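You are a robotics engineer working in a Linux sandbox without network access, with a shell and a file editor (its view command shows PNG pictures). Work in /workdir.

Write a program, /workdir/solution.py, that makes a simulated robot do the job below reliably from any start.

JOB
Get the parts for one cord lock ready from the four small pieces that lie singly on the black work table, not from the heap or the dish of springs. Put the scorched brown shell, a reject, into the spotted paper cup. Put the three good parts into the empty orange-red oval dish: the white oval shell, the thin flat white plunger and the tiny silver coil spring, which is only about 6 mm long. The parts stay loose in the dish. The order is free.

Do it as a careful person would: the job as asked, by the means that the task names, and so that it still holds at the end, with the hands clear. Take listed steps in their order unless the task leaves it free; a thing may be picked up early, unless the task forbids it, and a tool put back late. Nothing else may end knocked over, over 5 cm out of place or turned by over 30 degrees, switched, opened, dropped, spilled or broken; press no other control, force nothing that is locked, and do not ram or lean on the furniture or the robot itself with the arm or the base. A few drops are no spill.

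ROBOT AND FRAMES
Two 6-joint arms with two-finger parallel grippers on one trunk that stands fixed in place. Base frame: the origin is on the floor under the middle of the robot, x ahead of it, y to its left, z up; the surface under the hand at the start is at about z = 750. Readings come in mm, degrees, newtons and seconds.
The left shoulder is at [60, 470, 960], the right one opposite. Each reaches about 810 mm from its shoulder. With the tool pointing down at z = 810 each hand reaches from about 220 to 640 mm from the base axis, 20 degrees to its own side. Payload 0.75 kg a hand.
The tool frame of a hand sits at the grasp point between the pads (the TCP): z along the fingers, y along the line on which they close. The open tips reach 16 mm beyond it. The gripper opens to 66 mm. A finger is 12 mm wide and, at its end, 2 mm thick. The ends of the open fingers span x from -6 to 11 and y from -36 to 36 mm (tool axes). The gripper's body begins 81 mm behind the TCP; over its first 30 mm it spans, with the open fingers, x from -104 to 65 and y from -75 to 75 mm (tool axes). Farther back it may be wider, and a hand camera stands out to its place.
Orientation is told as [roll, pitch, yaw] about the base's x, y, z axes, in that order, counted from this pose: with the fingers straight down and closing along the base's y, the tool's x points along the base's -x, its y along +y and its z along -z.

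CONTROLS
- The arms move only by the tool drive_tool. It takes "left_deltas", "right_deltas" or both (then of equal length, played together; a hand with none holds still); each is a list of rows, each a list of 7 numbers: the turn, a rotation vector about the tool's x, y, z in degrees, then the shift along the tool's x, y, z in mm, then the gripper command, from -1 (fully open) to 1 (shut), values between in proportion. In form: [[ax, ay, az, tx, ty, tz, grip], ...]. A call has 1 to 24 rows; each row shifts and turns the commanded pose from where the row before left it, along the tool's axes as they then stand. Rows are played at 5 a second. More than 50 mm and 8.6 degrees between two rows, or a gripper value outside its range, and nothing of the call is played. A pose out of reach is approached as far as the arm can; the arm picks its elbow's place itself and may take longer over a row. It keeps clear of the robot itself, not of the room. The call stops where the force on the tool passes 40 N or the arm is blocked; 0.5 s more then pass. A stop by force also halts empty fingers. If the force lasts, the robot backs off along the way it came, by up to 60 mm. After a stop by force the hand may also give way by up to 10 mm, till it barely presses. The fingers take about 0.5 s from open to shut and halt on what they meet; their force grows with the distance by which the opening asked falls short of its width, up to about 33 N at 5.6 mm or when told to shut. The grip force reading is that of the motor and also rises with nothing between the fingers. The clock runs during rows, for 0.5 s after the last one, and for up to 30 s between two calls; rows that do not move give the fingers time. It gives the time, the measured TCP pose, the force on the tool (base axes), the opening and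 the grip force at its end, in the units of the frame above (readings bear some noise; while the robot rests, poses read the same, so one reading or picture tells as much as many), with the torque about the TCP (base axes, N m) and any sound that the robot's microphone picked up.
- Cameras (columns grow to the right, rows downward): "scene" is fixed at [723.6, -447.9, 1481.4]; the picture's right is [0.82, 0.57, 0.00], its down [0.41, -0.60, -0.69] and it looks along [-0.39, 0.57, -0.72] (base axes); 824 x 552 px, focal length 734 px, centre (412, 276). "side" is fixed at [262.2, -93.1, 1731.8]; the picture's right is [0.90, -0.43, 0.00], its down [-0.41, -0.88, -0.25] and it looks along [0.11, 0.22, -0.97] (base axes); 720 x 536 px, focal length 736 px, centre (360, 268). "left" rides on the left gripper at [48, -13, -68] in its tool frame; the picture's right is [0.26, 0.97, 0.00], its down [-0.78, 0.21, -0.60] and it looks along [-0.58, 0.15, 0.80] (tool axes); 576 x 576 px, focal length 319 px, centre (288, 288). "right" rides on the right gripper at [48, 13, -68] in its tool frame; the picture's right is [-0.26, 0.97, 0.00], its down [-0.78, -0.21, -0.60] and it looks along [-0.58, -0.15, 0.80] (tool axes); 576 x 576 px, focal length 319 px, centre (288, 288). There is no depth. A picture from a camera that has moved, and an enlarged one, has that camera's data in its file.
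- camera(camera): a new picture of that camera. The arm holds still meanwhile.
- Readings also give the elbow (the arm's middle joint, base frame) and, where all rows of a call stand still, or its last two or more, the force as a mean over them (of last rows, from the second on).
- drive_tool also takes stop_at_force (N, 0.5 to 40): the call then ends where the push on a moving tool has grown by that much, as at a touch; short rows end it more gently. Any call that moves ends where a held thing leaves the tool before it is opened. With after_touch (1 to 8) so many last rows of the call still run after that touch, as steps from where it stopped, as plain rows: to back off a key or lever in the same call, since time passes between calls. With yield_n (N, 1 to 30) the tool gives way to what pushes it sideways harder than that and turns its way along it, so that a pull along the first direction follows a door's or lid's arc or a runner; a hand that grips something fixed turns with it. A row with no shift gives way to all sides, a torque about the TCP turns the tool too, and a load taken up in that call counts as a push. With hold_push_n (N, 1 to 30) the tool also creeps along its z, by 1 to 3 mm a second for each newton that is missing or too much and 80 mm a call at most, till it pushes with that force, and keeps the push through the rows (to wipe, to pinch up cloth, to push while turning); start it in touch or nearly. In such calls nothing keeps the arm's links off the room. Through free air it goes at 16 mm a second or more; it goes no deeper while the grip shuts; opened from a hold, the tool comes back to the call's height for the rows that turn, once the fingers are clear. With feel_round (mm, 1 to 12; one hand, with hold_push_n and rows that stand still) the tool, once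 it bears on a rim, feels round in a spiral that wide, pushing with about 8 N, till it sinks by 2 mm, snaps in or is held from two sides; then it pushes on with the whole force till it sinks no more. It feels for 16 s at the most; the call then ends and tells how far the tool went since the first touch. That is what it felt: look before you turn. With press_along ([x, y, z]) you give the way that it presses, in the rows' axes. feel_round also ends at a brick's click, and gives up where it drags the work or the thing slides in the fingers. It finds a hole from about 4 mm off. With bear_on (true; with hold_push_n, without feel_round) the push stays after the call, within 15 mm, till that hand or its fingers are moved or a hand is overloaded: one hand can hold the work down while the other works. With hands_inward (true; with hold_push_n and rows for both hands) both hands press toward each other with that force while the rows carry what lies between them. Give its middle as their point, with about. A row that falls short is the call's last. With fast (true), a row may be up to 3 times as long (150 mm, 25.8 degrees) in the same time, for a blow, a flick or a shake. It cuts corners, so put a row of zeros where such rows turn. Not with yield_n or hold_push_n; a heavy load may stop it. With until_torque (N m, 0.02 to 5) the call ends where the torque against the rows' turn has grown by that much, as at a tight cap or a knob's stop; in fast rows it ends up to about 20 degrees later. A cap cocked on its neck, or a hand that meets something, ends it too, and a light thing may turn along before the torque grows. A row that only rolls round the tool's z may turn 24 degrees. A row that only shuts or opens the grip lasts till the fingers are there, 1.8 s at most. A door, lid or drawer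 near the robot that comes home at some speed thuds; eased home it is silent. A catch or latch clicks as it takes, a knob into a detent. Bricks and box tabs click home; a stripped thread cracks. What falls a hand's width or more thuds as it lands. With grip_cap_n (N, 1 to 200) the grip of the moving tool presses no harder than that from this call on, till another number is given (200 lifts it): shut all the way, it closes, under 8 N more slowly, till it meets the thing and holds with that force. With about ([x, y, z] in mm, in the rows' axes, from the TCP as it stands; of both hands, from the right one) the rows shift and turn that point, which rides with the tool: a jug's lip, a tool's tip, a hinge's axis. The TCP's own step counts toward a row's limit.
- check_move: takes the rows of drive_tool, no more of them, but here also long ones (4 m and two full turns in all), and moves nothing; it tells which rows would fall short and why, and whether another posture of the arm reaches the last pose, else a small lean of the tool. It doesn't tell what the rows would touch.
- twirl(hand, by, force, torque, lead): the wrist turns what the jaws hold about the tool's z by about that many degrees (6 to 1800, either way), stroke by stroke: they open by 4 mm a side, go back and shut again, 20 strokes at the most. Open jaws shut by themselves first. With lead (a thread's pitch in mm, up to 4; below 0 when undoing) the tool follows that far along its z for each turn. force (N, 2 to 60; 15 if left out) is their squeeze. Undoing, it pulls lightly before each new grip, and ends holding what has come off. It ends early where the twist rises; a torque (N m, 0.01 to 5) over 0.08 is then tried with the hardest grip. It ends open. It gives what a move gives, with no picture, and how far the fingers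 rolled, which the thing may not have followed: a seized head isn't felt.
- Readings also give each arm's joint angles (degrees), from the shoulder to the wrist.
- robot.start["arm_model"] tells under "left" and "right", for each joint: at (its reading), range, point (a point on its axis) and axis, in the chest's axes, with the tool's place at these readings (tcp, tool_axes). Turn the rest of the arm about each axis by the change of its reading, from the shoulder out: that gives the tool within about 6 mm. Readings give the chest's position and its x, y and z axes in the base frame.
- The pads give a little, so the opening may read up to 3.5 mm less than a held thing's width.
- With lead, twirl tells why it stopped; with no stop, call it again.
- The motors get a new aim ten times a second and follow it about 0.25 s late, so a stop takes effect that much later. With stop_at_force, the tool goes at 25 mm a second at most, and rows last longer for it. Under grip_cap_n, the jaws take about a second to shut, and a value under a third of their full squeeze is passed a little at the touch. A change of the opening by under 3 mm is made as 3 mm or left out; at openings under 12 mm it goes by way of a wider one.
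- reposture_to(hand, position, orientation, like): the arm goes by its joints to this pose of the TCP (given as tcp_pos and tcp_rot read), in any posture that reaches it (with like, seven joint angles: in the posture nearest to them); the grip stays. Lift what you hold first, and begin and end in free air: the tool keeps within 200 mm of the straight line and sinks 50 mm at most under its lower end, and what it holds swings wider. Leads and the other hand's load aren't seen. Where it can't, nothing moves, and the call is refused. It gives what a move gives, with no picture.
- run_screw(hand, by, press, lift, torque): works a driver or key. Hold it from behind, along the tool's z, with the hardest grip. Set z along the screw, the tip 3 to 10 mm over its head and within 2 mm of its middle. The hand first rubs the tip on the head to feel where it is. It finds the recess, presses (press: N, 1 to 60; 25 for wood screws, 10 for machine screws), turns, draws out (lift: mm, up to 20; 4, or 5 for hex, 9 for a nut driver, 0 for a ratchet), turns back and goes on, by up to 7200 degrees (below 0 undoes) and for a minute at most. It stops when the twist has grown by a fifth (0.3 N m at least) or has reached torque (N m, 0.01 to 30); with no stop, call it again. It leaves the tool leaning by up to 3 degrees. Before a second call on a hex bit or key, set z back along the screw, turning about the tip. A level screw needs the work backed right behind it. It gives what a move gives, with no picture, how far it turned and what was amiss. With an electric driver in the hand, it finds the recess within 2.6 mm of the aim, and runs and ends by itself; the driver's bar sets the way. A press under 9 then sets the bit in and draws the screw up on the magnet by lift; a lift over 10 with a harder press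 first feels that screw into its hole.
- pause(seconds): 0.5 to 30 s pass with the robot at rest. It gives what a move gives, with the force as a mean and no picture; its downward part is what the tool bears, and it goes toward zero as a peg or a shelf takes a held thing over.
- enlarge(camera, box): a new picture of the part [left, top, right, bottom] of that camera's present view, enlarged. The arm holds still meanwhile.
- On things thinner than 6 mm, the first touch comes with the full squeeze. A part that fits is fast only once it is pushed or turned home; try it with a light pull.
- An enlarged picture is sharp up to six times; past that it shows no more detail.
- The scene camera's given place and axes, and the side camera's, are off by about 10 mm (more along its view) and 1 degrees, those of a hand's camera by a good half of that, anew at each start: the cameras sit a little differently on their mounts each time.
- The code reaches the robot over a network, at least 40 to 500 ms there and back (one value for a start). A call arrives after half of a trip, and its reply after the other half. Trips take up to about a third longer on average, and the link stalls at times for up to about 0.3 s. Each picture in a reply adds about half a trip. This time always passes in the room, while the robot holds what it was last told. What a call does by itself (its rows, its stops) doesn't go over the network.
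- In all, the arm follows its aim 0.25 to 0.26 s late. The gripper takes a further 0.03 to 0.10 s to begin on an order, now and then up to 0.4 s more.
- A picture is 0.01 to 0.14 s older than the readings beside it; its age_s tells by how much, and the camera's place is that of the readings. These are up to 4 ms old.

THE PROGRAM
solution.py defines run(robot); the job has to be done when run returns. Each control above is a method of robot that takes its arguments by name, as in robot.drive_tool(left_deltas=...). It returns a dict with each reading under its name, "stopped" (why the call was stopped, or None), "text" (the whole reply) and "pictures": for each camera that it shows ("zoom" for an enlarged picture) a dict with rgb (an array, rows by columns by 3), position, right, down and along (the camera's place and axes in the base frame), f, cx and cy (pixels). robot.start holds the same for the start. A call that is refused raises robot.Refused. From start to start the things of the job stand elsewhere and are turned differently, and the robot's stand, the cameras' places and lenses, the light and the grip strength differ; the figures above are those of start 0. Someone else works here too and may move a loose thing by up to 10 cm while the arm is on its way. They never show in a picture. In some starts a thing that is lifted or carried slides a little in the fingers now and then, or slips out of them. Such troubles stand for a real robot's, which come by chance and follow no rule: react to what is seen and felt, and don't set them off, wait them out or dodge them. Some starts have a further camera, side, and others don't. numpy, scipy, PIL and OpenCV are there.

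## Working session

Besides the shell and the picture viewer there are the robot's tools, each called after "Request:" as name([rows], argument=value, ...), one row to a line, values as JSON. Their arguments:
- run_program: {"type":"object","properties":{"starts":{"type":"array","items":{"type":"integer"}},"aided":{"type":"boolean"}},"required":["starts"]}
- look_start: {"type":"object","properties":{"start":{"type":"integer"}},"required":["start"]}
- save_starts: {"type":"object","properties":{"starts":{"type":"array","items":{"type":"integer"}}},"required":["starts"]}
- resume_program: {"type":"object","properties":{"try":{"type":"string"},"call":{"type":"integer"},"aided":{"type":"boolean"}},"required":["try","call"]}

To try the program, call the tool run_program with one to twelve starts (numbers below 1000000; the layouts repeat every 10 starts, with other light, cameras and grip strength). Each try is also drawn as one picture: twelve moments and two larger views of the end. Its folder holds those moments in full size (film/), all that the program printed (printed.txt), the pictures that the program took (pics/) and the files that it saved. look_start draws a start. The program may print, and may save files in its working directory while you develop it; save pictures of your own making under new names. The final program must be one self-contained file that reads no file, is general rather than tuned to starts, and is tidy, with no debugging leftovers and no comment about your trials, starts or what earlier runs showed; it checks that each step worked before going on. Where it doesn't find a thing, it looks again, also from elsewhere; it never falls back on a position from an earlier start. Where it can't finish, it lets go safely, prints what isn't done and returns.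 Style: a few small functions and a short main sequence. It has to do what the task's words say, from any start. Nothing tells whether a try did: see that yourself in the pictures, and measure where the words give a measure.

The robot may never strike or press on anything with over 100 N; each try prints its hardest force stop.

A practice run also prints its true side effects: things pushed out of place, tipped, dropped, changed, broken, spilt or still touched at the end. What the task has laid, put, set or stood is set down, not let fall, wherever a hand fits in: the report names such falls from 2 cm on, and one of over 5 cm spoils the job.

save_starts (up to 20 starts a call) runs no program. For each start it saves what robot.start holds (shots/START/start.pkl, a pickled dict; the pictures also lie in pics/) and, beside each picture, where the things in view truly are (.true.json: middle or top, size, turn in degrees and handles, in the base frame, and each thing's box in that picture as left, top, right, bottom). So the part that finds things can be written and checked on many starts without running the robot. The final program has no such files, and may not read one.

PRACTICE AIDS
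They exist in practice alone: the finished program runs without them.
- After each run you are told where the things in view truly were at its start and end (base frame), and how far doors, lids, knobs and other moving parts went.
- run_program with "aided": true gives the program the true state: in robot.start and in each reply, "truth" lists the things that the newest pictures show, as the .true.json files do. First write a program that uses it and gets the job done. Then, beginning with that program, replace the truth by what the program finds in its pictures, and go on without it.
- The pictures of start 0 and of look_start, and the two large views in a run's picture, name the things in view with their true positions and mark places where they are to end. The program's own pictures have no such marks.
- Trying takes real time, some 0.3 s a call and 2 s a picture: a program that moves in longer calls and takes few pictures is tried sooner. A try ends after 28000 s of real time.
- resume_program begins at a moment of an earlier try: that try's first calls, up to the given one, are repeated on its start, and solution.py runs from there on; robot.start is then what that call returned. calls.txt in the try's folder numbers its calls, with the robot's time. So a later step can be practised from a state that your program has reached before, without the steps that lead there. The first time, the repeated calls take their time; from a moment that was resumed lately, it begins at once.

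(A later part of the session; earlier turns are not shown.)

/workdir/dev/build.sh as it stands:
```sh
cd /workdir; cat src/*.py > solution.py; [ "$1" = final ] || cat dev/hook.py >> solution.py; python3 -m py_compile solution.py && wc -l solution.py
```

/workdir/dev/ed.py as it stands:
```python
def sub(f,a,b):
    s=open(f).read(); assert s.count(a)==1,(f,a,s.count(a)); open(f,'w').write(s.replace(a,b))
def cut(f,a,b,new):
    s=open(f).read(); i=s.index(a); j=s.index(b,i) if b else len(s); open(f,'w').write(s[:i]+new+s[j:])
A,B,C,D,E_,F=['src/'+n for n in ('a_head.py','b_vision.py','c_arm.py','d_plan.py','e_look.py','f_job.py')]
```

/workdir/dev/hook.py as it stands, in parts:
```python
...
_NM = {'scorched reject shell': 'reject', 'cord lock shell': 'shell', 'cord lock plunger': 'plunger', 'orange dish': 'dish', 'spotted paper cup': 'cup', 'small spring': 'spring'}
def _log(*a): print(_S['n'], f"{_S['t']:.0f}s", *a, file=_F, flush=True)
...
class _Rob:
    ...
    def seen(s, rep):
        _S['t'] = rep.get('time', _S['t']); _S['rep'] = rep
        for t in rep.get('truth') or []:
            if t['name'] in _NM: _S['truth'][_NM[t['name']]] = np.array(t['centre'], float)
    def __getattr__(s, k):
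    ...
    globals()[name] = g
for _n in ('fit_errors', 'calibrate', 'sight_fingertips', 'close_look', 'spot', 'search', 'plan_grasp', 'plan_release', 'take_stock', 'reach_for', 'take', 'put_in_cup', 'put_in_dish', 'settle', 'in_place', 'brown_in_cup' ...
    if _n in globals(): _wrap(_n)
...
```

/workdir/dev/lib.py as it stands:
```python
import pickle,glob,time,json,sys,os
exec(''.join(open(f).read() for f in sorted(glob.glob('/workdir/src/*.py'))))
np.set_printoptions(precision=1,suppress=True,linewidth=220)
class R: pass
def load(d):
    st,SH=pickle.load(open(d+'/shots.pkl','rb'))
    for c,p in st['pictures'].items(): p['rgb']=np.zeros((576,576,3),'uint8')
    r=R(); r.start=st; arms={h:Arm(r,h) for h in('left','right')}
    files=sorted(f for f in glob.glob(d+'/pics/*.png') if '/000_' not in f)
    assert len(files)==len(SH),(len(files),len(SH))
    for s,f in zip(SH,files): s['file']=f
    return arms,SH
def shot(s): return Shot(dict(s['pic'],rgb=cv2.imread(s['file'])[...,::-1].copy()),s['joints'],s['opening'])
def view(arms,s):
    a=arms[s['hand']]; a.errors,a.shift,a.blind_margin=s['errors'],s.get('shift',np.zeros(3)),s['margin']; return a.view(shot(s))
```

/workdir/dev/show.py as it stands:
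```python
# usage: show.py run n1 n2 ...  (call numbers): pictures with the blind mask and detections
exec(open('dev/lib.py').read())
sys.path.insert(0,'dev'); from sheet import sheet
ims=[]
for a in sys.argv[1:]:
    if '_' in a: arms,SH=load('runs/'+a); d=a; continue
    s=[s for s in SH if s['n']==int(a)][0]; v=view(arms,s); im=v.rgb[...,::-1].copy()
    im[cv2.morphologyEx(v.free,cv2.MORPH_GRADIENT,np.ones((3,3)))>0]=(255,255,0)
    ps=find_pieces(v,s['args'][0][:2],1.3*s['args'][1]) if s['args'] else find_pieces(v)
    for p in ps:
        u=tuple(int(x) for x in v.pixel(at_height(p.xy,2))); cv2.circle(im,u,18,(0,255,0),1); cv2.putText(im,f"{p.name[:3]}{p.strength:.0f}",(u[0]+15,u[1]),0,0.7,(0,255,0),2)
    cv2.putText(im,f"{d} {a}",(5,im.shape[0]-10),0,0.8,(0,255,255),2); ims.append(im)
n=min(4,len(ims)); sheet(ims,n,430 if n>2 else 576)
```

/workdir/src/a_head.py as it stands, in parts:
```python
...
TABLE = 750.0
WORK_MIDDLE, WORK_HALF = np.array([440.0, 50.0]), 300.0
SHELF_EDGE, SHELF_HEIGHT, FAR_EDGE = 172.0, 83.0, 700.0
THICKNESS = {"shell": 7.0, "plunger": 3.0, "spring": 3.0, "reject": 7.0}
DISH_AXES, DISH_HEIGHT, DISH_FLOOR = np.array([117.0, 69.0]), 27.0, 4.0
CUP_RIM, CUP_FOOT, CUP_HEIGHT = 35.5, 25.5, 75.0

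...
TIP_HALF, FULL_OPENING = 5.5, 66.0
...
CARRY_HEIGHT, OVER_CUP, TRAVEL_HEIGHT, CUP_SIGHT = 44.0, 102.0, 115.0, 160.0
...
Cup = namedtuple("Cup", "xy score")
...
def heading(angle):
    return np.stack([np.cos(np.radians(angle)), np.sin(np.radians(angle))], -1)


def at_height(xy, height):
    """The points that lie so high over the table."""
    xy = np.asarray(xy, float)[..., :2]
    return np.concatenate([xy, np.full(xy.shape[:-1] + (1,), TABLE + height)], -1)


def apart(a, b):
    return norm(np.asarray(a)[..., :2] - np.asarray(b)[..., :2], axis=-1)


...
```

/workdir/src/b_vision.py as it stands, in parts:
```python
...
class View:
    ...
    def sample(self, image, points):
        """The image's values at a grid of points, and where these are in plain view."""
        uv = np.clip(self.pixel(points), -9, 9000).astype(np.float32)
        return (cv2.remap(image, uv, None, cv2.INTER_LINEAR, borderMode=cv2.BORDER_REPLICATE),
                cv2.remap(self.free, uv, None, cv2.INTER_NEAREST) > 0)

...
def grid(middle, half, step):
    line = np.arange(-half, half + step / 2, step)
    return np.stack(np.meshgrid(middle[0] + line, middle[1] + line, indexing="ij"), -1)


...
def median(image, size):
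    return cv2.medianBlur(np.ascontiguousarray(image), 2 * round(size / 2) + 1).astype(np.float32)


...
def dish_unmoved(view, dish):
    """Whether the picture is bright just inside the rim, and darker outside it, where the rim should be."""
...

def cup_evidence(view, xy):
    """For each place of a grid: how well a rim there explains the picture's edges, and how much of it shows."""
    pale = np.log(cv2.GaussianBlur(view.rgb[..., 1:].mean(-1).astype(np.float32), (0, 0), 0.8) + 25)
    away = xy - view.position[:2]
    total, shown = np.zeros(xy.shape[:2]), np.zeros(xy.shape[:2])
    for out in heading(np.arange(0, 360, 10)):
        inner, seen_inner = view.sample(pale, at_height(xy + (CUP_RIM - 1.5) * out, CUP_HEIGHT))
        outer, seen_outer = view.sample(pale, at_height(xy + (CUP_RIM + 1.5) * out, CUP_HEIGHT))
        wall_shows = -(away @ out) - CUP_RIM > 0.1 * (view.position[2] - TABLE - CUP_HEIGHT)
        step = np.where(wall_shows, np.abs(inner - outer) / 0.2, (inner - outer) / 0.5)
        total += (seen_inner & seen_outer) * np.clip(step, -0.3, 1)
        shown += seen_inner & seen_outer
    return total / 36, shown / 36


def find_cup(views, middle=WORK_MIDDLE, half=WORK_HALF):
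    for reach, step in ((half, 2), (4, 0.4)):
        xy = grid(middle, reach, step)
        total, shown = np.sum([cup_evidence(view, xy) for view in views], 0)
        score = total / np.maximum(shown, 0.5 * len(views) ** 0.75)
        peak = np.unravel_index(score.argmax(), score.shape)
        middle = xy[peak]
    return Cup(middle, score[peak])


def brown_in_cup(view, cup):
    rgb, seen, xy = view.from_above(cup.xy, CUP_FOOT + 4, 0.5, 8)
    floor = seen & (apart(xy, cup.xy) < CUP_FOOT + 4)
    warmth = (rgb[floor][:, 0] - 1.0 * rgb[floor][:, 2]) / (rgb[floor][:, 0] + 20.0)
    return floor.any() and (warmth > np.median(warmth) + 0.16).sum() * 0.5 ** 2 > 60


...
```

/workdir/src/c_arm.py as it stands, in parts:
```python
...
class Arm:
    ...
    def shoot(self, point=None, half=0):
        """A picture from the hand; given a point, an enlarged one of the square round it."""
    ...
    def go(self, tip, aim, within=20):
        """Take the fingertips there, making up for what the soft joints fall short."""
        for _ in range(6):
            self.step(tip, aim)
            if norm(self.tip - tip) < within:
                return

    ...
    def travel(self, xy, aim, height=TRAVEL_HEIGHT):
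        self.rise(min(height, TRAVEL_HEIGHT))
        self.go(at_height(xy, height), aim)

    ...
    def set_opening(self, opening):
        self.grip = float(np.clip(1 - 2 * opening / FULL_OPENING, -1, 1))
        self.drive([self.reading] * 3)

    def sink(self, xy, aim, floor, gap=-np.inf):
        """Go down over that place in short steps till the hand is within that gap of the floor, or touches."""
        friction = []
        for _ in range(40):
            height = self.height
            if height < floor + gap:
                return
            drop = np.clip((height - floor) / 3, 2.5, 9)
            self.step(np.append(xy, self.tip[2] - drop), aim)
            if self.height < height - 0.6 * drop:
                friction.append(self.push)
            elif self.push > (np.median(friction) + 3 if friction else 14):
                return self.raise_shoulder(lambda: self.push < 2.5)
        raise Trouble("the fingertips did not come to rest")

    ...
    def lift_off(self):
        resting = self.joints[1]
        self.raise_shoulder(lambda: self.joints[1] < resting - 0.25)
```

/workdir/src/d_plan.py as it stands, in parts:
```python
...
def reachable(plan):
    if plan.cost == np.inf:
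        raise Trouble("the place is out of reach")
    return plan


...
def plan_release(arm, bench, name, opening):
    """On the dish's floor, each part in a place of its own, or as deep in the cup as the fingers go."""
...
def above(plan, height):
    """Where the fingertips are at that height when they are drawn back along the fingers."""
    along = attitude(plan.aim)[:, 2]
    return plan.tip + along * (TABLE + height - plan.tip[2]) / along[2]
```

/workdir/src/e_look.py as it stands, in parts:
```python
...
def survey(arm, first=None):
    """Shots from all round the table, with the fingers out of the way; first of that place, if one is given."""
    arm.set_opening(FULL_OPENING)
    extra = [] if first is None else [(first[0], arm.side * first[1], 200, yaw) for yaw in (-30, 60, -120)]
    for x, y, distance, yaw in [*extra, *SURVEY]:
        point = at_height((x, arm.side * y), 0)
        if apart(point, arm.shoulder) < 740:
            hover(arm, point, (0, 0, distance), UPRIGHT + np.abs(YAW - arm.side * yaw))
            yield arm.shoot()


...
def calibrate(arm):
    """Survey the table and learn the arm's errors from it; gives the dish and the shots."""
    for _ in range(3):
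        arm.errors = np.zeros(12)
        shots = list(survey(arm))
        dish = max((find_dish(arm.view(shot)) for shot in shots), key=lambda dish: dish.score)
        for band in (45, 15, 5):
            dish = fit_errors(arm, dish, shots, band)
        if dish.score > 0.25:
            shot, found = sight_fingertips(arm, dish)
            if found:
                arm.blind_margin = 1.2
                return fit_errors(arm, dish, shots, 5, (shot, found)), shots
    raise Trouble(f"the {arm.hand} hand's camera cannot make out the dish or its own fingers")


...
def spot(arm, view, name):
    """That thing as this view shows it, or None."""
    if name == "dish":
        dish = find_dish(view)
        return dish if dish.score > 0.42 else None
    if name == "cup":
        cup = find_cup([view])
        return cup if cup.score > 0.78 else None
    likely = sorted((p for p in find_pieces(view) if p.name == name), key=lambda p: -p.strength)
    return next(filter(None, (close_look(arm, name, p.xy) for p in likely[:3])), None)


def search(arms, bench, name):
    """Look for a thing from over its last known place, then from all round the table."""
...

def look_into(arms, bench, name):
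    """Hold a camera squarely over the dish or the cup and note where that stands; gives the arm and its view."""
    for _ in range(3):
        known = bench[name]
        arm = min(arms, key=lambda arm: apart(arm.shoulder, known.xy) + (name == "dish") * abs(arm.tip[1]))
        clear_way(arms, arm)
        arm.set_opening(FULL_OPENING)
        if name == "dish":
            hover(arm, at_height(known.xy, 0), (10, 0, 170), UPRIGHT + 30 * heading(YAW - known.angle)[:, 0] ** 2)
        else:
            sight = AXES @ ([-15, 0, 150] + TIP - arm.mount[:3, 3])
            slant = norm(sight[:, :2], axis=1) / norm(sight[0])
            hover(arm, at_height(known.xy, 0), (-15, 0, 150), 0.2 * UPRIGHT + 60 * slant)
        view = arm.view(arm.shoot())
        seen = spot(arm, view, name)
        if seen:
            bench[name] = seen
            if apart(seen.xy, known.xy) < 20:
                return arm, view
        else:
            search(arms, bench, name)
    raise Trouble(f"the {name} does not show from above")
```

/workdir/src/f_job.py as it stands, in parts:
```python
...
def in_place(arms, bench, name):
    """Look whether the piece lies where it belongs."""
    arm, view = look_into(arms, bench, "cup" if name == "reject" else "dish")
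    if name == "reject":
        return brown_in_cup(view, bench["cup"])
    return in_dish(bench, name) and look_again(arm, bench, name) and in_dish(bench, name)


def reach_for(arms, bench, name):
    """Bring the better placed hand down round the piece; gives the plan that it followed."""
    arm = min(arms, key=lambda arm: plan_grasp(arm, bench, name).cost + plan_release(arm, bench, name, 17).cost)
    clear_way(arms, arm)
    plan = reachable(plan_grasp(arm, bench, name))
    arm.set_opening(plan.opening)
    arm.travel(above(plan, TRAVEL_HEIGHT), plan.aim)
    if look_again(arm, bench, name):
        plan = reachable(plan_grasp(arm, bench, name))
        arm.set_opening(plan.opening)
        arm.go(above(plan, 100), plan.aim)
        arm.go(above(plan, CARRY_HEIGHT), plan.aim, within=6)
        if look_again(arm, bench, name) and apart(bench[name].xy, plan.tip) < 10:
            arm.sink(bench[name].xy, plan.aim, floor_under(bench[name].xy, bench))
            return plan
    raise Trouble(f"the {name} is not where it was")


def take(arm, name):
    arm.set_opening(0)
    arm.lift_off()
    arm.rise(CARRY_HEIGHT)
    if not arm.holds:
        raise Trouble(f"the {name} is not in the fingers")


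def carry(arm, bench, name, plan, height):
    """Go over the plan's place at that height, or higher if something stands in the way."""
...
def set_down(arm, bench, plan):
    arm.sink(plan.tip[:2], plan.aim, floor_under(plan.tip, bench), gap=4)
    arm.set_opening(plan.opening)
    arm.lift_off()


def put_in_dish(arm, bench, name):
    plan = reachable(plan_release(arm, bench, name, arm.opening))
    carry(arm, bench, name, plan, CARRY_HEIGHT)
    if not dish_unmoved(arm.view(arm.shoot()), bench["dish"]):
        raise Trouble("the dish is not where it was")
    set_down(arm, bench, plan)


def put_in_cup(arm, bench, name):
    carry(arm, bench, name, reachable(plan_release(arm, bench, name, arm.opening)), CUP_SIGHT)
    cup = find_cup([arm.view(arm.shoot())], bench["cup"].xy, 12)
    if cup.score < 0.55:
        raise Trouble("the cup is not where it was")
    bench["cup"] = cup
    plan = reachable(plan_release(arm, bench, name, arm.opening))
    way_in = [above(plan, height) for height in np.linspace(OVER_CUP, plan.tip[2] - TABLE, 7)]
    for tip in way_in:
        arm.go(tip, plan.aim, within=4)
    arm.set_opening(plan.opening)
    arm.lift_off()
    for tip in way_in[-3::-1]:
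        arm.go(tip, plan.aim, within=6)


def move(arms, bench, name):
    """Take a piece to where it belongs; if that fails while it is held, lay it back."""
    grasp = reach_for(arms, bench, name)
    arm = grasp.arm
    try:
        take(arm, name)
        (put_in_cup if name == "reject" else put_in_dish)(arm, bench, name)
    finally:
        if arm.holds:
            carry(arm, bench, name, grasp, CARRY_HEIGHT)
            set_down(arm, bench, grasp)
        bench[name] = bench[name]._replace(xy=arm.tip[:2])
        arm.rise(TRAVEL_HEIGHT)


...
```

```bash
cd /workdir; grep -A16 "settle spring" runs/009_start1/log.txt | head -22 | cut -c1-170; echo; grep -A110 -m1 "settle spring" runs/009_start8/log.txt | grep -v "    shot\|plan_" | cut -c1-170 | head -84
```

```text
195 221s settle spring -> True cpu2.7
196 225s     step r to [ 300. -420.  970.] [0. 0. 0.] err [-5.6  4.5 -4.1] [-1.3  1.6 -0.3] h214.8 f [12.9  4.4  1.7] w65.9
197 226s     open l 66.0 -> 65.5 0.1 h213.4
198 229s     step l to [454.9 227.2 899.8] [-12.   0.   0.] err [-5.6  3.3  4.4] [-0.9  0.6  0. ] h152.7 f [-16.4   9.4  -2.7] w65.5
199 229s     shot l 38
199 229s find_cup -> cup[421.6 316. ]  s0.74 err[-14.4  84. ] cpu0.3
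199 229s spot left cup -> None cpu0.3
200 230s     open l 66.0 -> 65.5 0.1 h152.4
201 232s     step l to [438.4 227.2 950. ] [  0.   0. -30.] err [  2.5  -0.9 -16.3] [-2.1  0.7  0.3] h183.3 f [ 16.3 -11.1   0.6] w65.5
202 232s     shot l 39
202 232s find_cup -> cup[438. 222.]  s0.72 err[  2. -10.] cpu0.3
202 232s spot left cup -> None cpu0.3
203 236s     step l to [438.4 227.2 950. ] [ 0.  0. 60.] err [ 0.8 -0.9  0.6] [ 0.1  0.1 -1.1] h200.5 f [ 7.5 -5.5 -2.6] w65.5
204 236s     shot l 40
204 236s find_cup -> cup[627.6 170.4]  s0.61 err[191.6 -61.6] cpu0.3
204 236s spot left cup -> None cpu0.3
206 244s     step l to [438.4 227.2 950. ] [   0.   -0. -120.] err [0.5 1.4 1. ] [ 0.1 -0.1  1. ] h201.0 f [ 9.8 -5.5 -3. ] w65.5
--
550 815s settle spring -> True cpu0.3
551 817s     open l 66.0 -> 65.5 0.1 h154.5
552 820s     step l to [455.4 222.2 899.8] [-11.7   2.5 -12. ] err [ 1.9 -6.5  0.6] [ 2.2 -1.7  0. ] h148.9 f [-17.5  10.8  -3.1] w65.5
553 820s     shot l 188

195 241s settle spring -> True cpu2.0
196 246s     step r to [ 300. -420.  970.] [0. 0. 0.] err [-9.2  2.   5.9] [-2.3  2.3  0.4] h224.3 f [11.9  3.2  1.5] w66.0
197 247s     open l 66.0 -> 65.6 0.1 h220.7
198 250s     step l to [541.  214.9 899. ] [ -0.8 -13.4  60. ] err [-5.4  3.6  1.7] [-1.3  0.9 -0.7] h146.9 f [-20.5   8.5  -3.7] w65.6
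199 250s find_cup -> cup[544.  191.6]  s1.00 err[  7.  -19.4] cpu0.3
199 250s spot left cup -> cup[544.  191.6]  s1.00 err[  7.  -19.4] cpu0.3
199 250s look_into cup ->  cpu0.3
199 250s brown_in_cup cup[544.  191.6]  s1.00 err[  7.  -19.4] -> False cpu0.0
199 250s in_place reject -> False cpu0.3
200 254s     open l 33.3 -> 33.6 0.1 h148.0
202 260s     step l to [508.8  88.8 865. ] [  0. -12. -90.] err [-2.9  4.9 -1.9] [-1.2  1.1  0.4] h111.6 f [-20.6  16.6  -1.2] w33.6
203 260s close_look left reject -> reject[505.5  60.7] w17.1@0/23.0 s1.0 err[  5.5 -19.3] cpu0.1
204 262s     open l 32.6 -> 33.6 0.0 h112.2
205 263s     step l to [505.5  89.4 850. ] [  0. -16. -90.] err [ -0.    0.3 -13.8] [-0.6  1.4  0.2] h84.6 f [ 18.9 -15.2  -1.1] w33.6
206 264s     step l to [505.5  73.4 794. ] [  0. -16. -90.] err [ 5.4 -1.1 19.4] [ 1.4 -1.3  0.3] h61.3 f [-3.2  3.2  3.6] w33.6
207 265s     step l to [505.5  73.4 794. ] [  0. -16. -90.] err [-1.2 -0.2 -1.9] [-0.1 -0.2  0.3] h40.5 f [-10.7   8.6   4.4] w33.6
208 265s close_look left reject -> reject[506.5  59.6] w17.0@177/23.1 s1.0 err[  6.5 -20.4] cpu0.1
209 267s     step l to [506.5  59.6 783.1] [  0. -16. -90.] err [-1.2  2.2 -2.4] [-0.3  0.1  0. ] h29.1 f [-19.6  16.6   1.6] w33.6
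210 268s     step l to [506.5  59.6 771.7] [  0. -16. -90.] err [ 0.2 -1.7  2.5] [ 0.   0.4 -0.2] h22.8 f [-13.5  11.5   4.7] w33.6
211 269s     step l to [506.5  59.6 766.7] [  0. -16. -90.] err [ 2.4 -4.8  5.9] [ 0.6 -0.5 -0.4] h20.7 f [ 5.6 -5.2  6.5] w33.6
213 271s     lift [ 0.6  0.6 -1.6] 2 push1.8
213 271s reach_for reject -> plan left c4.9 tip[505.5  60.7 750. ] aim[  0. -16. -90.] o32.6 cpu1.8
214 272s     open l 0.0 -> 0.0 24.9 h18.5
220 278s     lift [-1.2  1.5  0.6] 6 push-6.1
221 279s     step l to [507.8  57.7 794. ] [  0.5 -16.2 -90.2] err [ 0.1 -1.1  1.3] [ 0.3 -0.6 -0.5] h43.7 f [ 6.3 -5.2 -8.2] w0.0
221 279s take left reject TROUBLE the reject is not in the fingers
222 280s     step l to [508.   56.6 865. ] [  0.8 -16.8 -90.7] err [-3.1  0.9 -1.9] [-0.7  0.1 -0.3] h111.5 f [-2.8  1.8 -9.3] w0.0
223 282s     open l 66.0 -> 66.0 0.1 h114.4
224 285s     step l to [522.2 175.8 898.3] [  12.9    9.4 -144. ] err [ 2.5  0.5 -4.9] [ 0.5 -0.2  1.6] h141.3 f [ 20.1 -15.8  -0.1] w66.0
225 285s find_cup -> cup[560.  130.4]  s1.00 err[  8.  -18.6] cpu0.3
225 285s spot left cup -> cup[560.  130.4]  s1.00 err[  8.  -18.6] cpu0.3
226 287s     open l 66.0 -> 66.0 0.0 h141.9
227 289s     step l to [534.4 122.1 898.3] [  15.2    4.9 -162. ] err [-0.4  1.5 17.6] [ 1.  -0.9 -0.1] h163.7 f [-18.   18.5  -3.6] w66.0
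228 289s find_cup -> cup[559.2 128.8]  s1.00 err[  7.2 -20.2] cpu0.3
228 289s spot left cup -> cup[559.2 128.8]  s1.00 err[  7.2 -20.2] cpu0.3
228 289s look_into cup ->  cpu0.7
228 289s brown_in_cup cup[559.2 128.8]  s1.00 err[  7.2 -20.2] -> False cpu0.0
228 289s in_place reject -> False cpu0.7
229 291s     open l 66.0 -> 66.0 0.0 h163.8
230 296s     step l to [482.4  95.3 944.5] [  7.4 -11.2 -30. ] err [  0.2  -4.5 -11.9] [-1.4  1.3 -1.1] h178.4 f [ 17.6 -16.3   0.7] w66.0
232 296s close_look left reject -> reject[505.1  62.4] w16.7@0/23.5 s1.0 err[  5.1 -17.6] cpu0.1
232 296s spot left reject -> reject[505.1  62.4] w16.7@0/23.5 s1.0 err[  5.1 -17.6] cpu0.4
232 296s search reject -> None cpu0.4
233 300s     open l 36.7 -> 36.8 0.1 h179.5
234 302s     step l to [487.   78.8 865. ] [  8.9  -8.  -42. ] err [ 3.6  0.5 24.1] [ 1.9 -1.1  1.4] h137.7 f [ 3.3 -3.   6.5] w36.8
235 303s     step l to [487.   78.8 865. ] [  8.9  -8.  -42. ] err [ 0.4 -0.3 -0.5] [0.4 0.  0.1] h113.3 f [ 3.9 -3.5  6.6] w36.8
236 303s close_look left reject -> reject[506.1  61.9] w16.8@0/23.7 s1.0 err[  6.1 -18.1] cpu0.1
237 304s     open l 36.8 -> 36.8 0.0 h112.0
238 306s     step l to [490.3  76.1 850. ] [  8.9  -8.  -42. ] err [-3.4  2.3 -3.9] [-0.3  0.6  0. ] h94.9 f [-11.6  10.8   1.8] w36.8
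239 307s     step l to [499.1  68.2 794. ] [  8.9  -8.  -42. ] err [-1.1 -0.3  0.1] [-0.6  0.4 -0.1] h43.0 f [-16.4  14.7   2.2] w36.8
240 307s close_look left reject -> reject[506.8  61.4] w16.8@0/23.5 s1.0 err[  6.8 -18.6] cpu0.1
241 308s     step l to [506.8  61.4 785.1] [  8.9  -8.  -42. ] err [-0.5 -0.6 -1.3] [ 0.2 -0.3 -0. ] h32.6 f [-17.6  16.2   2.9] w36.8
242 309s     step l to [506.8  61.4 774.8] [  8.9  -8.  -42. ] err [ 1.3 -0.6  0.6] [ 0.  -0.1 -0. ] h24.2 f [-16.6  14.6   3.5] w36.8
243 310s     step l to [506.8  61.4 767.3] [  8.9  -8.  -42. ] err [ 3.7 -3.1  4.6] [ 0.8 -0.8  0. ] h20.7 f [ 4.2 -5.   5.1] w36.8
244 311s     step l to [506.8  61.4 765. ] [  8.9  -8.  -42. ] err [ 1.8 -1.2  0.5] [ 0.2 -0.2  0.3] h14.3 f [ 2.4 -3.1  3.2] w36.8
245 312s     step l to [506.8  61.4 760.8] [  8.9  -8.  -42. ] err [-0.   2.   0.2] [0.1 0.4 0.3] h9.8 f [ 4.1 -3.1  4.9] w36.8
246 313s     step l to [506.8  61.4 757.7] [  8.9  -8.  -42. ] err [-2.7  1.8 -3.4] [-0.6  0.4 -0.1] h3.3 f [-7.3  7.7  5. ] w36.8
247 314s     step l to [506.8  61.4 751.9] [  8.9  -8.  -42. ] err [-2.1  0.9 -0.9] [-0.4  0.3 -0.1] h-0.1 f [-14.2  12.7   7.6] w36.8
248 315s     step l to [506.8  61.4 748.5] [  8.9  -8.  -42. ] err [-0.1 -0.6  2.5] [ 0.1 -0.1 -0.3] h-0.2 f [-16.3  15.2  11.7] w36.8
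250 317s     lift [ 2.5 -1.7  0.8] 2 push2.3
250 317s reach_for reject -> plan left c12.6 tip[506.1  61.9 750. ] aim[  8.9  -8.  -42. ] o36.8 cpu1.8
251 319s     open l 0.0 -> 19.4 32.0 h0.8
258 326s     lift [ 1.8 -1.   6. ] 7 push-8.8
259 327s     step l to [511.2  58.  794. ] [  9.9  -8.8 -42. ] err [-0.8 -0.  -0.5] [-0.1 -0.1 -0.1] h42.3 f [ 0.1  0.4 -7.7] w19.4
259 327s take left reject -> None cpu0.0
260 329s     step l to [510.5  57.9 865. ] [  9.8  -8.9 -42.1] err [-1.5  0.  -0.3] [-0.1 -0.4 -0.6] h113.3 f [-2.3  1.9 -8.9] w19.4
261 331s     step l to [543.  140.6 910. ] [  9.7  -7.1 -36. ] err [ 4.  -6.5  6.8] [ 1.1 -1.8 -0.1] h165.3 f [ 23.3 -16.    1.4] w19.4
262 331s find_cup 12 -> cup[558.8 130.4]  s0.99 err[  6.8 -18.6] cpu0.0
263 334s     step l to [552.6 134.9 852. ] [  9.7  -7.1 -36. ] err [ 1.7 -0.9 24.2] [ 1.6 -1.1  0.3] h124.9 f [ 5.4 -3.8  5.8] w19.4
264 335s     step l to [552.6 134.9 852. ] [  9.7  -7.1 -36. ] err [-0.9  1.7 -2.1] [-0.2  0.4  0.3] h98.8 f [-6.4  3.8  2.8] w19.4
265 336s     step l to [553.9 133.9 844.2] [  9.7  -7.1 -36. ] err [-2.   2.7 -3.2] [-0.7  0.7  0.3] h89.9 f [-19.9  13.3   0.8] w19.4
266 337s     step l to [553.9 133.9 844.2] [  9.7  -7.1 -36. ] err [ 0.7 -0.3 -2.7] [-0.  0.  0.] h90.3 f [-10.8   8.    1.4] w19.4
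267 338s     step l to [555.3 133.  836.3] [  9.7  -7.1 -36. ] err [ 0.7 -0.5  5.2] [ 0.4 -0.3 -0.1] h90.4 f [-10.6   6.1   3.2] w19.4
268 339s     step l to [555.3 133.  836.3] [  9.7  -7.1 -36. ] err [ 2.1 -1.2 -0.1] [ 0.6 -0.4  0. ] h85.0 f [-10.5   6.9   1.3] w19.4
269 340s     step l to [556.6 132.  828.5] [  9.7  -7.1 -36. ] err [-1.5  1.5 -1.8] [-0.4  0.3 -0. ] h75.6 f [-21.9  14.9  -0.6] w19.4
270 341s     step l to [558.  131.  820.7] [  9.7  -7.1 -36. ] err [-1.5  1.2 -0.6] [-0.5  0.4 -0. ] h69.0 f [-18.6  13.8   1.1] w19.4
271 342s     step l to [559.3 130.  812.9] [  9.7  -7.1 -36. ] err [ 0.1 -0.2  0.3] [-0.1 -0.1  0.1] h62.0 f [-20.   13.6   2.2] w19.4
272 343s     step l to [560.7 129.  805. ] [  9.7  -7.1 -36. ] err [ 0.8  0.9 -0.4] [0.1 0.2 0.1] h53.4 f [-20.5  14.    2.5] w19.4
273 344s     open l 24.4 -> 24.4 0.0 h53.8
280 351s     lift [ 2.  -2.5  6.2] 7 push-4.1
281 352s     step l to [558.  131.  820.7] [  9.7  -7.1 -36. ] err [ 2.2 -2.4  1.5] [ 0.7 -0.5  0. ] h71.0 f [ 21.  -16.2  -4.2] w24.4
282 353s     step l to [556.6 132.  828.5] [  9.7  -7.1 -36. ] err [-0.1 -0.1  0.5] [ 0.1  0.1 -0.1] h77.8 f [ 22.1 -15.8  -3.8] w24.4
283 354s     step l to [555.3 133.  836.3] [  9.7  -7.1 -36. ] err [-1.1 -0.2 -0.8] [-0.3  0.1 -0.1] h84.4 f [ 19.8 -15.2  -4. ] w24.4
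284 355s     step l to [553.9 133.9 844.2] [  9.7  -7.1 -36. ] err [-0.5  0.5  0.4] [-0.3 -0.1 -0.3] h93.4 f [ 19.9 -15.   -4.2] w24.4
```

```bash
cd /workdir && python3 dev/show.py 009_start1 199 202 204 207 009_start8 199 203 208 225; grep -i "someone\|moved\|slip" runs/009_start8/calls.txt runs/009_start8/printed.txt | head; sed -n 199,204p runs/009_start8/calls.txt | cut -c1-200
```

```text
199 250.4 s camera
200 253.7 s drive_tool
201 259.2 s drive_tool
202 260.2 s drive_tool
203 260.6 s enlarge
204 262.2 s drive_tool
```

View /workdir/pics/v.png

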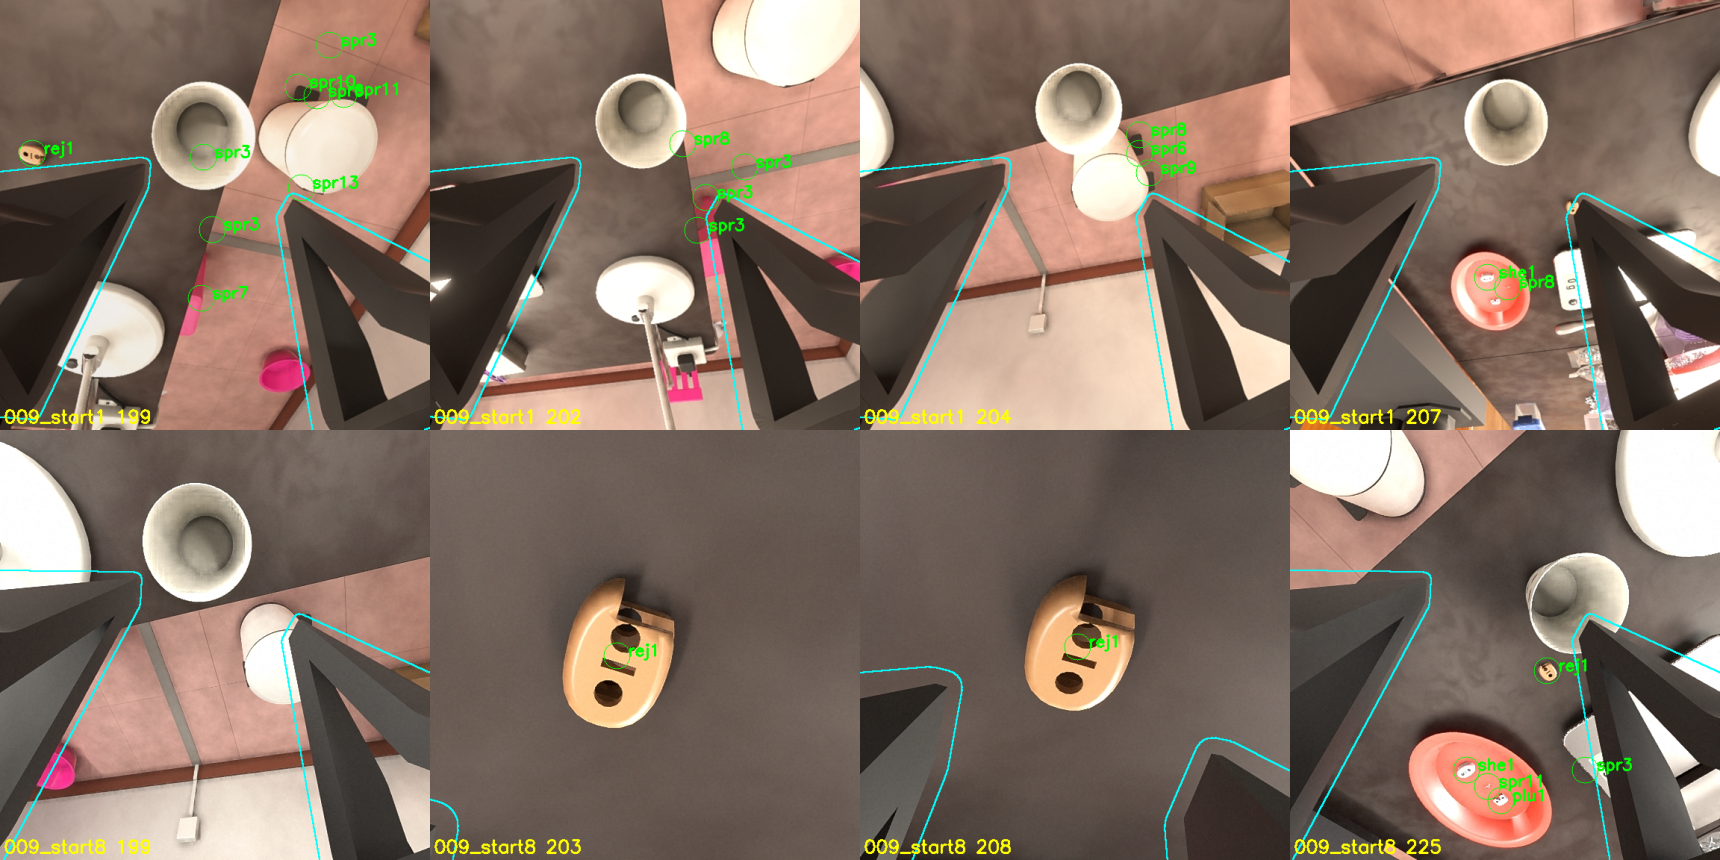

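```bash
cd /workdir && grep "errors" runs/009_start1/log.txt | sed -n '4p;8p'; grep -B1 "open . 0.0" runs/009_start1/log.txt | cut -c1-100; python3 - <<'E'
exec(open('dev/lib.py').read())
arms,SH=load('runs/009_start1')
for s in SH:
    if s['n'] not in (199,202,204,207): continue
    v=view(arms,s); out=[]
    for CUP_HEIGHT in range(63,96,4):
        c=find_cup([v],s['truth']['cup'][:2],20); out.append(round(float(c.score),2))
    print(s['n'],int(v.position[2]-750),out,c.xy-s['truth']['cup'][:2])
E
```

```text
16 23s   errors [-0.6  0.   8.5  0.1 -0.  -0.1 -0.   0.1  0.3 -0.6  1.  -3. ]
19 27s   errors [ 0.4 -0.4 10.3  0.2 -0.4  0.3 -0.  -0.1  0.2 -0.7  1.1 -3.4]
59 87s reach_for shell -> plan left c0.5 tip[322.4 163.9 750. ] aim[0. 0. 0.] o32.6 cpu1.1
60 88s     open l 0.0 -> 15.8 23.6 h2.4
--
113 144s reach_for plunger -> plan right c3.3 tip[237.4 -63.3 750. ] aim[-4.  0.  0.] o31.3 cpu1.4
114 145s     open r 0.0 -> 14.5 24.3 h0.8
--
164 192s reach_for spring -> plan right c1.2 tip[237.5  46.4 750. ] aim[-4.  0.  0.] o19.4 cpu1.2
165 193s     open r 0.0 -> 2.1 23.9 h1.9
199 253 [0.31, 0.35, 0.41, 0.55, 0.97, 0.99, 0.99, 0.69, 0.44] [  4. -10.]
202 275 [0.32, 0.35, 0.42, 0.72, 0.98, 0.98, 0.98, 0.82, 0.45] [-1.6 -5.2]
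204 290 [0.38, 0.42, 0.49, 0.65, 0.79, 0.81, 0.81, 0.76, 0.55] [  1.2 -12. ]
207 291 [0.4, 0.46, 0.54, 0.73, 1.0, 1.0, 1.0, 0.98, 0.54] [ 1.2 -3.6]
```

```bash
cd /workdir && python3 - <<'E'
exec(open('dev/ed.py').read())
sub(A,'CUP_RIM, CUP_FOOT, CUP_HEIGHT = 35.5,','CUP_RIM, CUP_FOOT, CUP_HEIGHT = 36.0,')
cut(B,'def cup_evidence','def brown_in_cup','''def cup_evidence(view, xy):
    """For each place of a grid: how well a hollow rim there explains the picture, and how much of it shows."""
    pale = np.log(cv2.GaussianBlur(view.rgb[..., 1:].mean(-1).astype(np.float32), (0, 0), 0.8) + 25)
    away, hollow = xy - view.position[:2], view.sample(pale, at_height(xy, CUP_HEIGHT - 20))[0]
    total, shown = np.zeros(xy.shape[:2]), np.zeros(xy.shape[:2])
    for out in heading(np.arange(0, 360, 10)):
        inner, seen_inner = view.sample(pale, at_height(xy + (CUP_RIM - 2.3) * out, CUP_HEIGHT))
        outer, seen_outer = view.sample(pale, at_height(xy + (CUP_RIM + 2.3) * out, CUP_HEIGHT))
        wall_shows = -(away @ out) - CUP_RIM > 0.1 * (view.position[2] - TABLE - CUP_HEIGHT)
        step = np.where(wall_shows, np.abs(inner - outer) / 0.2, (inner - outer) / 0.45)
        total += (seen_inner & seen_outer) * np.clip(step, -0.3, 1) * np.clip(0.5 + 4 * (inner - hollow), 0.5, 1)
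        shown += seen_inner & seen_outer
    return total / 36, shown / 36


def find_cup(views, middle=WORK_MIDDLE, half=WORK_HALF):
    for reach, step, tie in ((half, 2, 0), (5, 0.4, 0.03)):
        xy = grid(middle, reach, step)
        total, shown = np.sum([cup_evidence(view, xy) for view in views], 0)
        score = total / np.maximum(shown, 0.6 * len(views) ** 0.75)
        middle = xy[score >= score.max() - tie].mean(0) if tie else xy.reshape(-1, 2)[score.argmax()]
    return Cup(middle, score.max())


''')
E
cat > dev/t7.py <<'E'
exec(open('dev/lib.py').read())
import hashlib
rows=[]
for d in sorted(glob.glob('runs/00[89]*')):
    arms,SH=load(d); last=None; seenpos=[]
    for s in SH:
        if s['args'] or (s['margin']>2): continue
        v=view(arms,s); key=np.r_[v.position,v.axes[:,2]*200]
        if any(norm(key-k)<15 for k in seenpos): continue
        seenpos.append(key); T=s['truth']['cup'][:2]
        xy=grid(WORK_MIDDLE,300,2); t,sh=cup_evidence(v,xy); sc=t/np.maximum(sh,0.6); dd=apart(xy,T)
        ang=np.degrees(np.arctan2(apart(v.position,T),v.position[2]-825))
        i=np.where(dd<30,sc,-1).argmax(); j=np.where(dd>50,sc,-1).argmax()
        rows.append((d[5:],s['n'],round(ang),round(sh.flat[i],2),round(sc.flat[i],2),round(sc.flat[j],2),xy.reshape(-1,2)[j],s['opening']))
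for r in rows:
    if (r[2]<52 and r[3]>0.5) or r[5]>0.6: print(*r)
E
python3 dev/t7.py
```

```text
008_start0 218 8 1.0 1.0 0.45 [456.  32.] 66.1
008_start0 249 35 1.0 0.86 0.57 [702.  98.] 19.7
008_start2 192 4 1.0 1.0 0.41 [418. 282.] 66.1
008_start2 221 15 0.89 0.92 0.43 [ 486. -196.] 15.7
008_start2 242 4 1.0 1.0 0.53 [ 486. -214.] 65.8
008_start9 186 13 1.0 1.0 0.49 [456. 246.] 65.9
008_start9 216 50 1.0 0.73 0.39 [ 582. -164.] 19.2
008_start9 232 11 1.0 1.0 0.46 [552. 204.] 65.6
009_start1 199 8 1.0 0.98 0.5 [734. 132.] 65.5
009_start1 202 13 1.0 0.99 0.39 [402. 344.] 65.5
009_start1 204 15 1.0 0.77 0.3 [630. 178.] 65.5
009_start1 207 14 1.0 1.0 0.53 [ 482. -250.] 65.5
009_start1 209 48 1.0 0.72 0.64 [310.  -6.] 65.5
009_start1 211 49 1.0 0.77 0.47 [346.  -4.] 65.5
009_start1 215 30 0.58 0.8 0.38 [740. 186.] 65.5
009_start1 218 9 1.0 0.96 0.37 [392. 280.] 65.5
009_start1 568 10 1.0 0.9 0.34 [682. 350.] 65.5
009_start1 647 6 1.0 0.99 0.5 [348. -66.] 65.5
009_start1 748 8 1.0 0.96 0.41 [416. 326.] 65.5
009_start3 193 3 1.0 1.0 0.43 [530. 274.] 66.0
009_start3 224 23 0.92 0.74 0.48 [658. 198.] 15.3
009_start4 213 4 1.0 1.0 0.34 [698. 320.] 65.7
009_start4 242 20 1.0 0.85 0.61 [726. 244.] 15.4
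009_start4 268 5 1.0 1.0 0.38 [560. 344.] 65.9
009_start5 201 6 1.0 1.0 0.46 [506. 338.] 65.9
009_start5 227 18 0.86 0.95 0.41 [554. 300.] 15.5
009_start5 252 7 1.0 0.99 0.42 [426. 146.] 65.9
009_start7 204 6 1.0 1.0 0.5 [484.  34.] 65.5
009_start7 238 36 1.0 0.89 0.41 [534.  -2.] 19.6
009_start8 41 64 0.0 0.0 0.61 [738. 122.] 66.0
009_start8 142 63 0.0 0.0 0.63 [740. 120.] 66.0
009_start8 199 8 1.0 1.0 0.39 [498. 272.] 65.6
009_start8 225 18 0.83 1.0 0.49 [518.  26.] 66.0
009_start8 228 3 1.0 1.0 0.47 [384. -44.] 66.0
009_start8 231 34 0.83 0.92 0.41 [380. -16.] 66.0
009_start8 262 21 1.0 1.0 0.41 [646. 106.] 19.4
009_start8 289 5 1.0 1.0 0.54 [422.  70.] 66.0
```

```bash
cd /workdir && python3 - <<'E'
exec(open('dev/lib.py').read())
for d in sorted(glob.glob('runs/00[2-9]*')):
    try: st,SH=pickle.load(open(d+'/shots.pkl','rb'))
    except Exception as e: continue
    last={}
    for s in SH:
        for k,v in s.get('truth',{}).items():
            if k in last and apart(v,last[k][0])>15 and k in('cup','dish'): print(d,k,last[k],v,s['n'])
            last[k]=(v,s['n'])
E
ls runs/009_start8/film
```

```text
runs/009_start8 cup (array([537., 211., 788.]), 199) [552. 148. 788.] 203
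00_0s.png
01_25s.png
02_41s.png
03_70s.png
04_92s.png
05_115s.png
06_139s.png
07_172s.png
08_216s.png
09_268s.png
10_313s.png
11_387s.png
```

View /workdir/runs/009_start8/film.png

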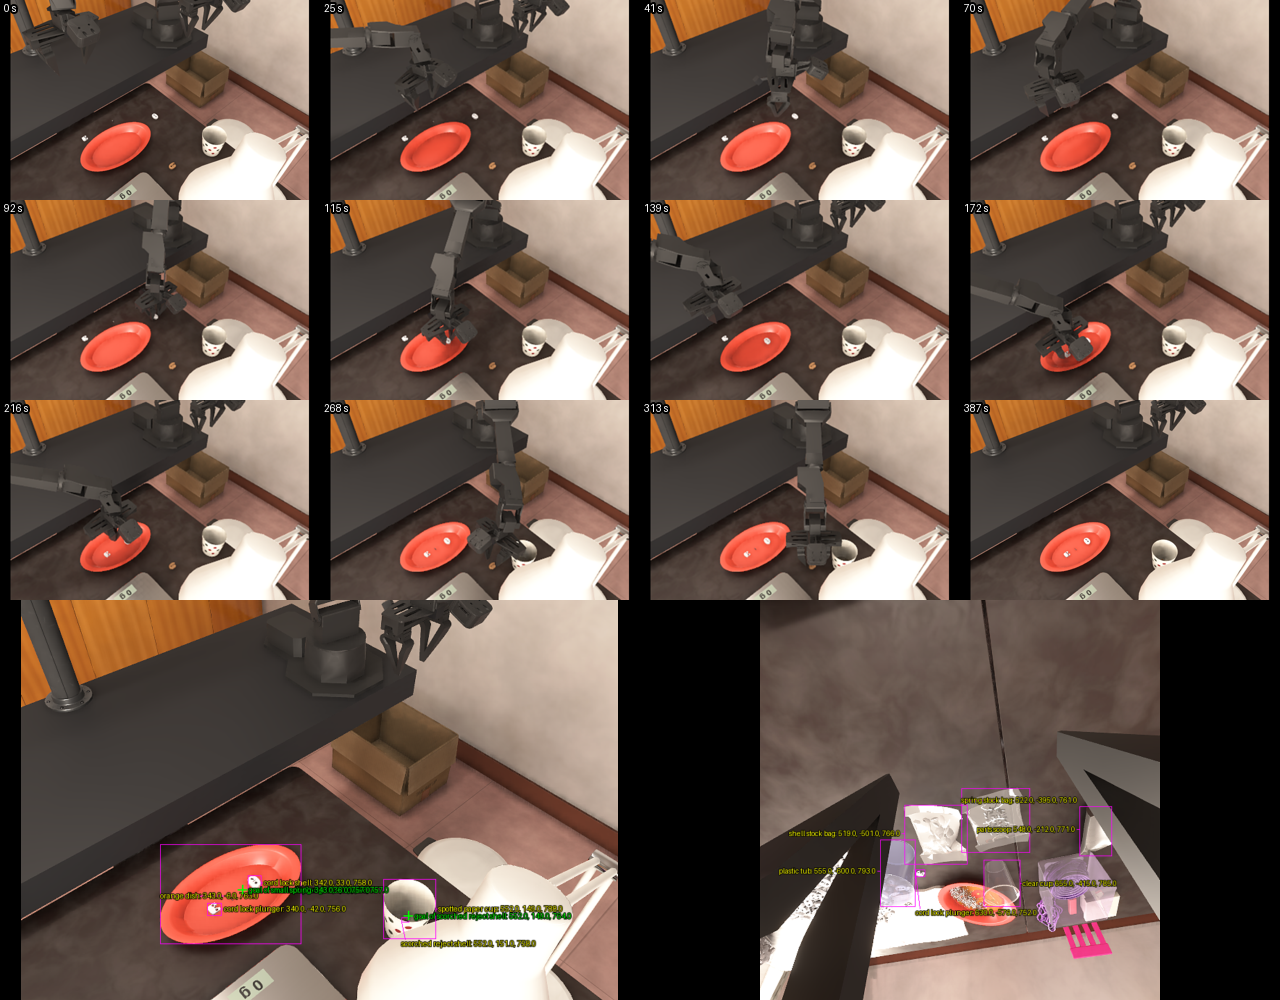

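```bash
cd /workdir && cat > dev/t8.py <<'E'
exec(open('dev/lib.py').read())
for d in ('007_start9','007_start2','007_start0','006_start2','006_start9','006_start0'):
    try: arms,SH=load('runs/'+d)
    except Exception as e: continue
    k=0
    for s in SH:
        if s['args'] or s['margin']>2 or s['opening']>22 or s['hand']!='left': continue
        v=view(arms,s); T=s['truth']['cup'][:2]
        if v.position[2]>750+200 or apart(v.position,T)>130: continue
        c=find_cup([v],T,12); ang=np.degrees(np.arctan2(apart(v.position,T),v.position[2]-825))
        f=[round(float(max(find_cup([v],c.xy+r*heading(b),2).score for b in range(0,360,30))),2) for r in (15,25,40,70)]
        print(d,s['n'],int(v.position[2]-750),round(ang),round(c.score,2),c.xy-T,f); k+=1
        if k>5: break
E
python3 dev/t8.py
```

```text
007_start9 468 147 56 0.44 [-6.5 -4.1] [0.26, 0.23, 0.32, 0.33]
007_start9 472 147 57 0.6 [-6.2 -3.8] [0.24, 0.23, 0.28, 0.27]
007_start9 478 136 62 0.4 [-7.1 -3.5] [0.25, 0.26, 0.32, 0.34]
007_start9 484 137 62 0.41 [-6.4 -3.7] [0.27, 0.28, 0.31, 0.32]
007_start9 541 148 57 0.43 [-6.8 -3.8] [0.27, 0.24, 0.29, 0.31]
007_start9 545 149 56 0.58 [-6.4 -3.5] [0.22, 0.22, 0.27, 0.27]
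007_start2 634 191 16 1.0 [-0.1  0.5] [0.29, 0.32, 0.35, 0.27]
```

```bash
cd /workdir && python3 - <<'E'
exec(open('dev/ed.py').read())
sub(B,'def brown_in_cup','''def cup_unmoved(view, cup):
    """Whether no other place near by fits the cup's rim clearly better than its known one."""
    return find_cup([view], cup.xy, 0).score > max(0.85 * find_cup([view], cup.xy, 40).score, 0.3)


def brown_in_cup''')
sub(C,'self.push > (np.median(friction) + 3 if friction else 14)','self.push > (max(np.median(friction) + 3, 9) if friction else 14)')
sub(E_,'''    arm.set_opening(FULL_OPENING)
    extra =''','''    if not arm.holds:
        arm.set_opening(FULL_OPENING)
    extra =''')
sub(E_,'cup.score > 0.78','cup.score > 0.7')
sub(E_,'def look_into(','''def glance_round(arm, bench):
    """Note where the dish and the cup stand, if they show at a new place near the old one."""
    view = arm.view(arm.shoot())
    for name in ("dish", "cup"):
        seen = spot(arm, view, name)
        if seen and 15 < apart(seen.xy, bench[name].xy) < 120:
            bench[name] = seen


def look_into(''')
sub(F,'''    arm.travel(above(plan, TRAVEL_HEIGHT), plan.aim)
    if look_again''','''    arm.travel(above(plan, TRAVEL_HEIGHT), plan.aim)
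    glance_round(arm, bench)
    if look_again''')
cut(F,'def put_in_dish','def move(','''def put_in_dish(arm, bench, name):
    """Set the piece down in the dish; False if the dish is not where it was."""
    plan = reachable(plan_release(arm, bench, name, arm.opening))
    carry(arm, bench, name, plan, CARRY_HEIGHT)
    if not dish_unmoved(arm.view(arm.shoot()), bench["dish"]):
        return False
    set_down(arm, bench, plan)
    return True


def put_in_cup(arm, bench, name):
    """Let the piece go deep in the cup; False if the cup is not where it was."""
    carry(arm, bench, name, reachable(plan_release(arm, bench, name, arm.opening)), CUP_SIGHT)
    cup = find_cup([arm.view(arm.shoot())], bench["cup"].xy, 12)
    if cup.score < 0.6:
        return False
    bench["cup"] = cup
    plan = reachable(plan_release(arm, bench, name, arm.opening))
    way = [above(plan, height) for height in np.linspace(OVER_CUP, plan.tip[2] - TABLE, 7)]
    arm.go(way[0], plan.aim, within=4)
    if not cup_unmoved(arm.view(arm.shoot()), cup):
        return False
    for tip in way[1:]:
        arm.go(tip, plan.aim, within=4)
    arm.set_opening(plan.opening)
    arm.lift_off()
    for tip in way[-3::-1]:
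        arm.go(tip, plan.aim, within=6)
    return True


''')
sub(F,'''        (put_in_cup if name == "reject" else put_in_dish)(arm, bench, name)
''','''        for _ in range(3):
            if (put_in_cup if name == "reject" else put_in_dish)(arm, bench, name):
                break
            search([arm], bench, GOAL[name])
''')
sub(F,'look_into(arms, bench, "cup" if name == "reject" else "dish")','look_into(arms, bench, GOAL[name])')
sub(A,'THICKNESS = {','GOAL = {"shell": "dish", "plunger": "dish", "spring": "dish", "reject": "cup"}\nTHICKNESS = {')
sub('dev/hook.py',"'dish_unmoved',","'dish_unmoved', 'cup_unmoved',")
sub('dev/hook.py',"if t['name'] in _NM: _S['truth'][_NM[t['name']]] = np.array(t['centre'], float)","""if t['name'] in _NM and t['centre'][1] > -330:
                k, c = _NM[t['name']], np.array(t['centre'], float)
                if k in _S['truth'] and apart(c, _S['truth'][k]) > 12: _log('TRUTH', k, _S['truth'][k], '->', c)
                _S['truth'][k] = c""")
E
sh dev/build.sh
```

```text
927 solution.py
```

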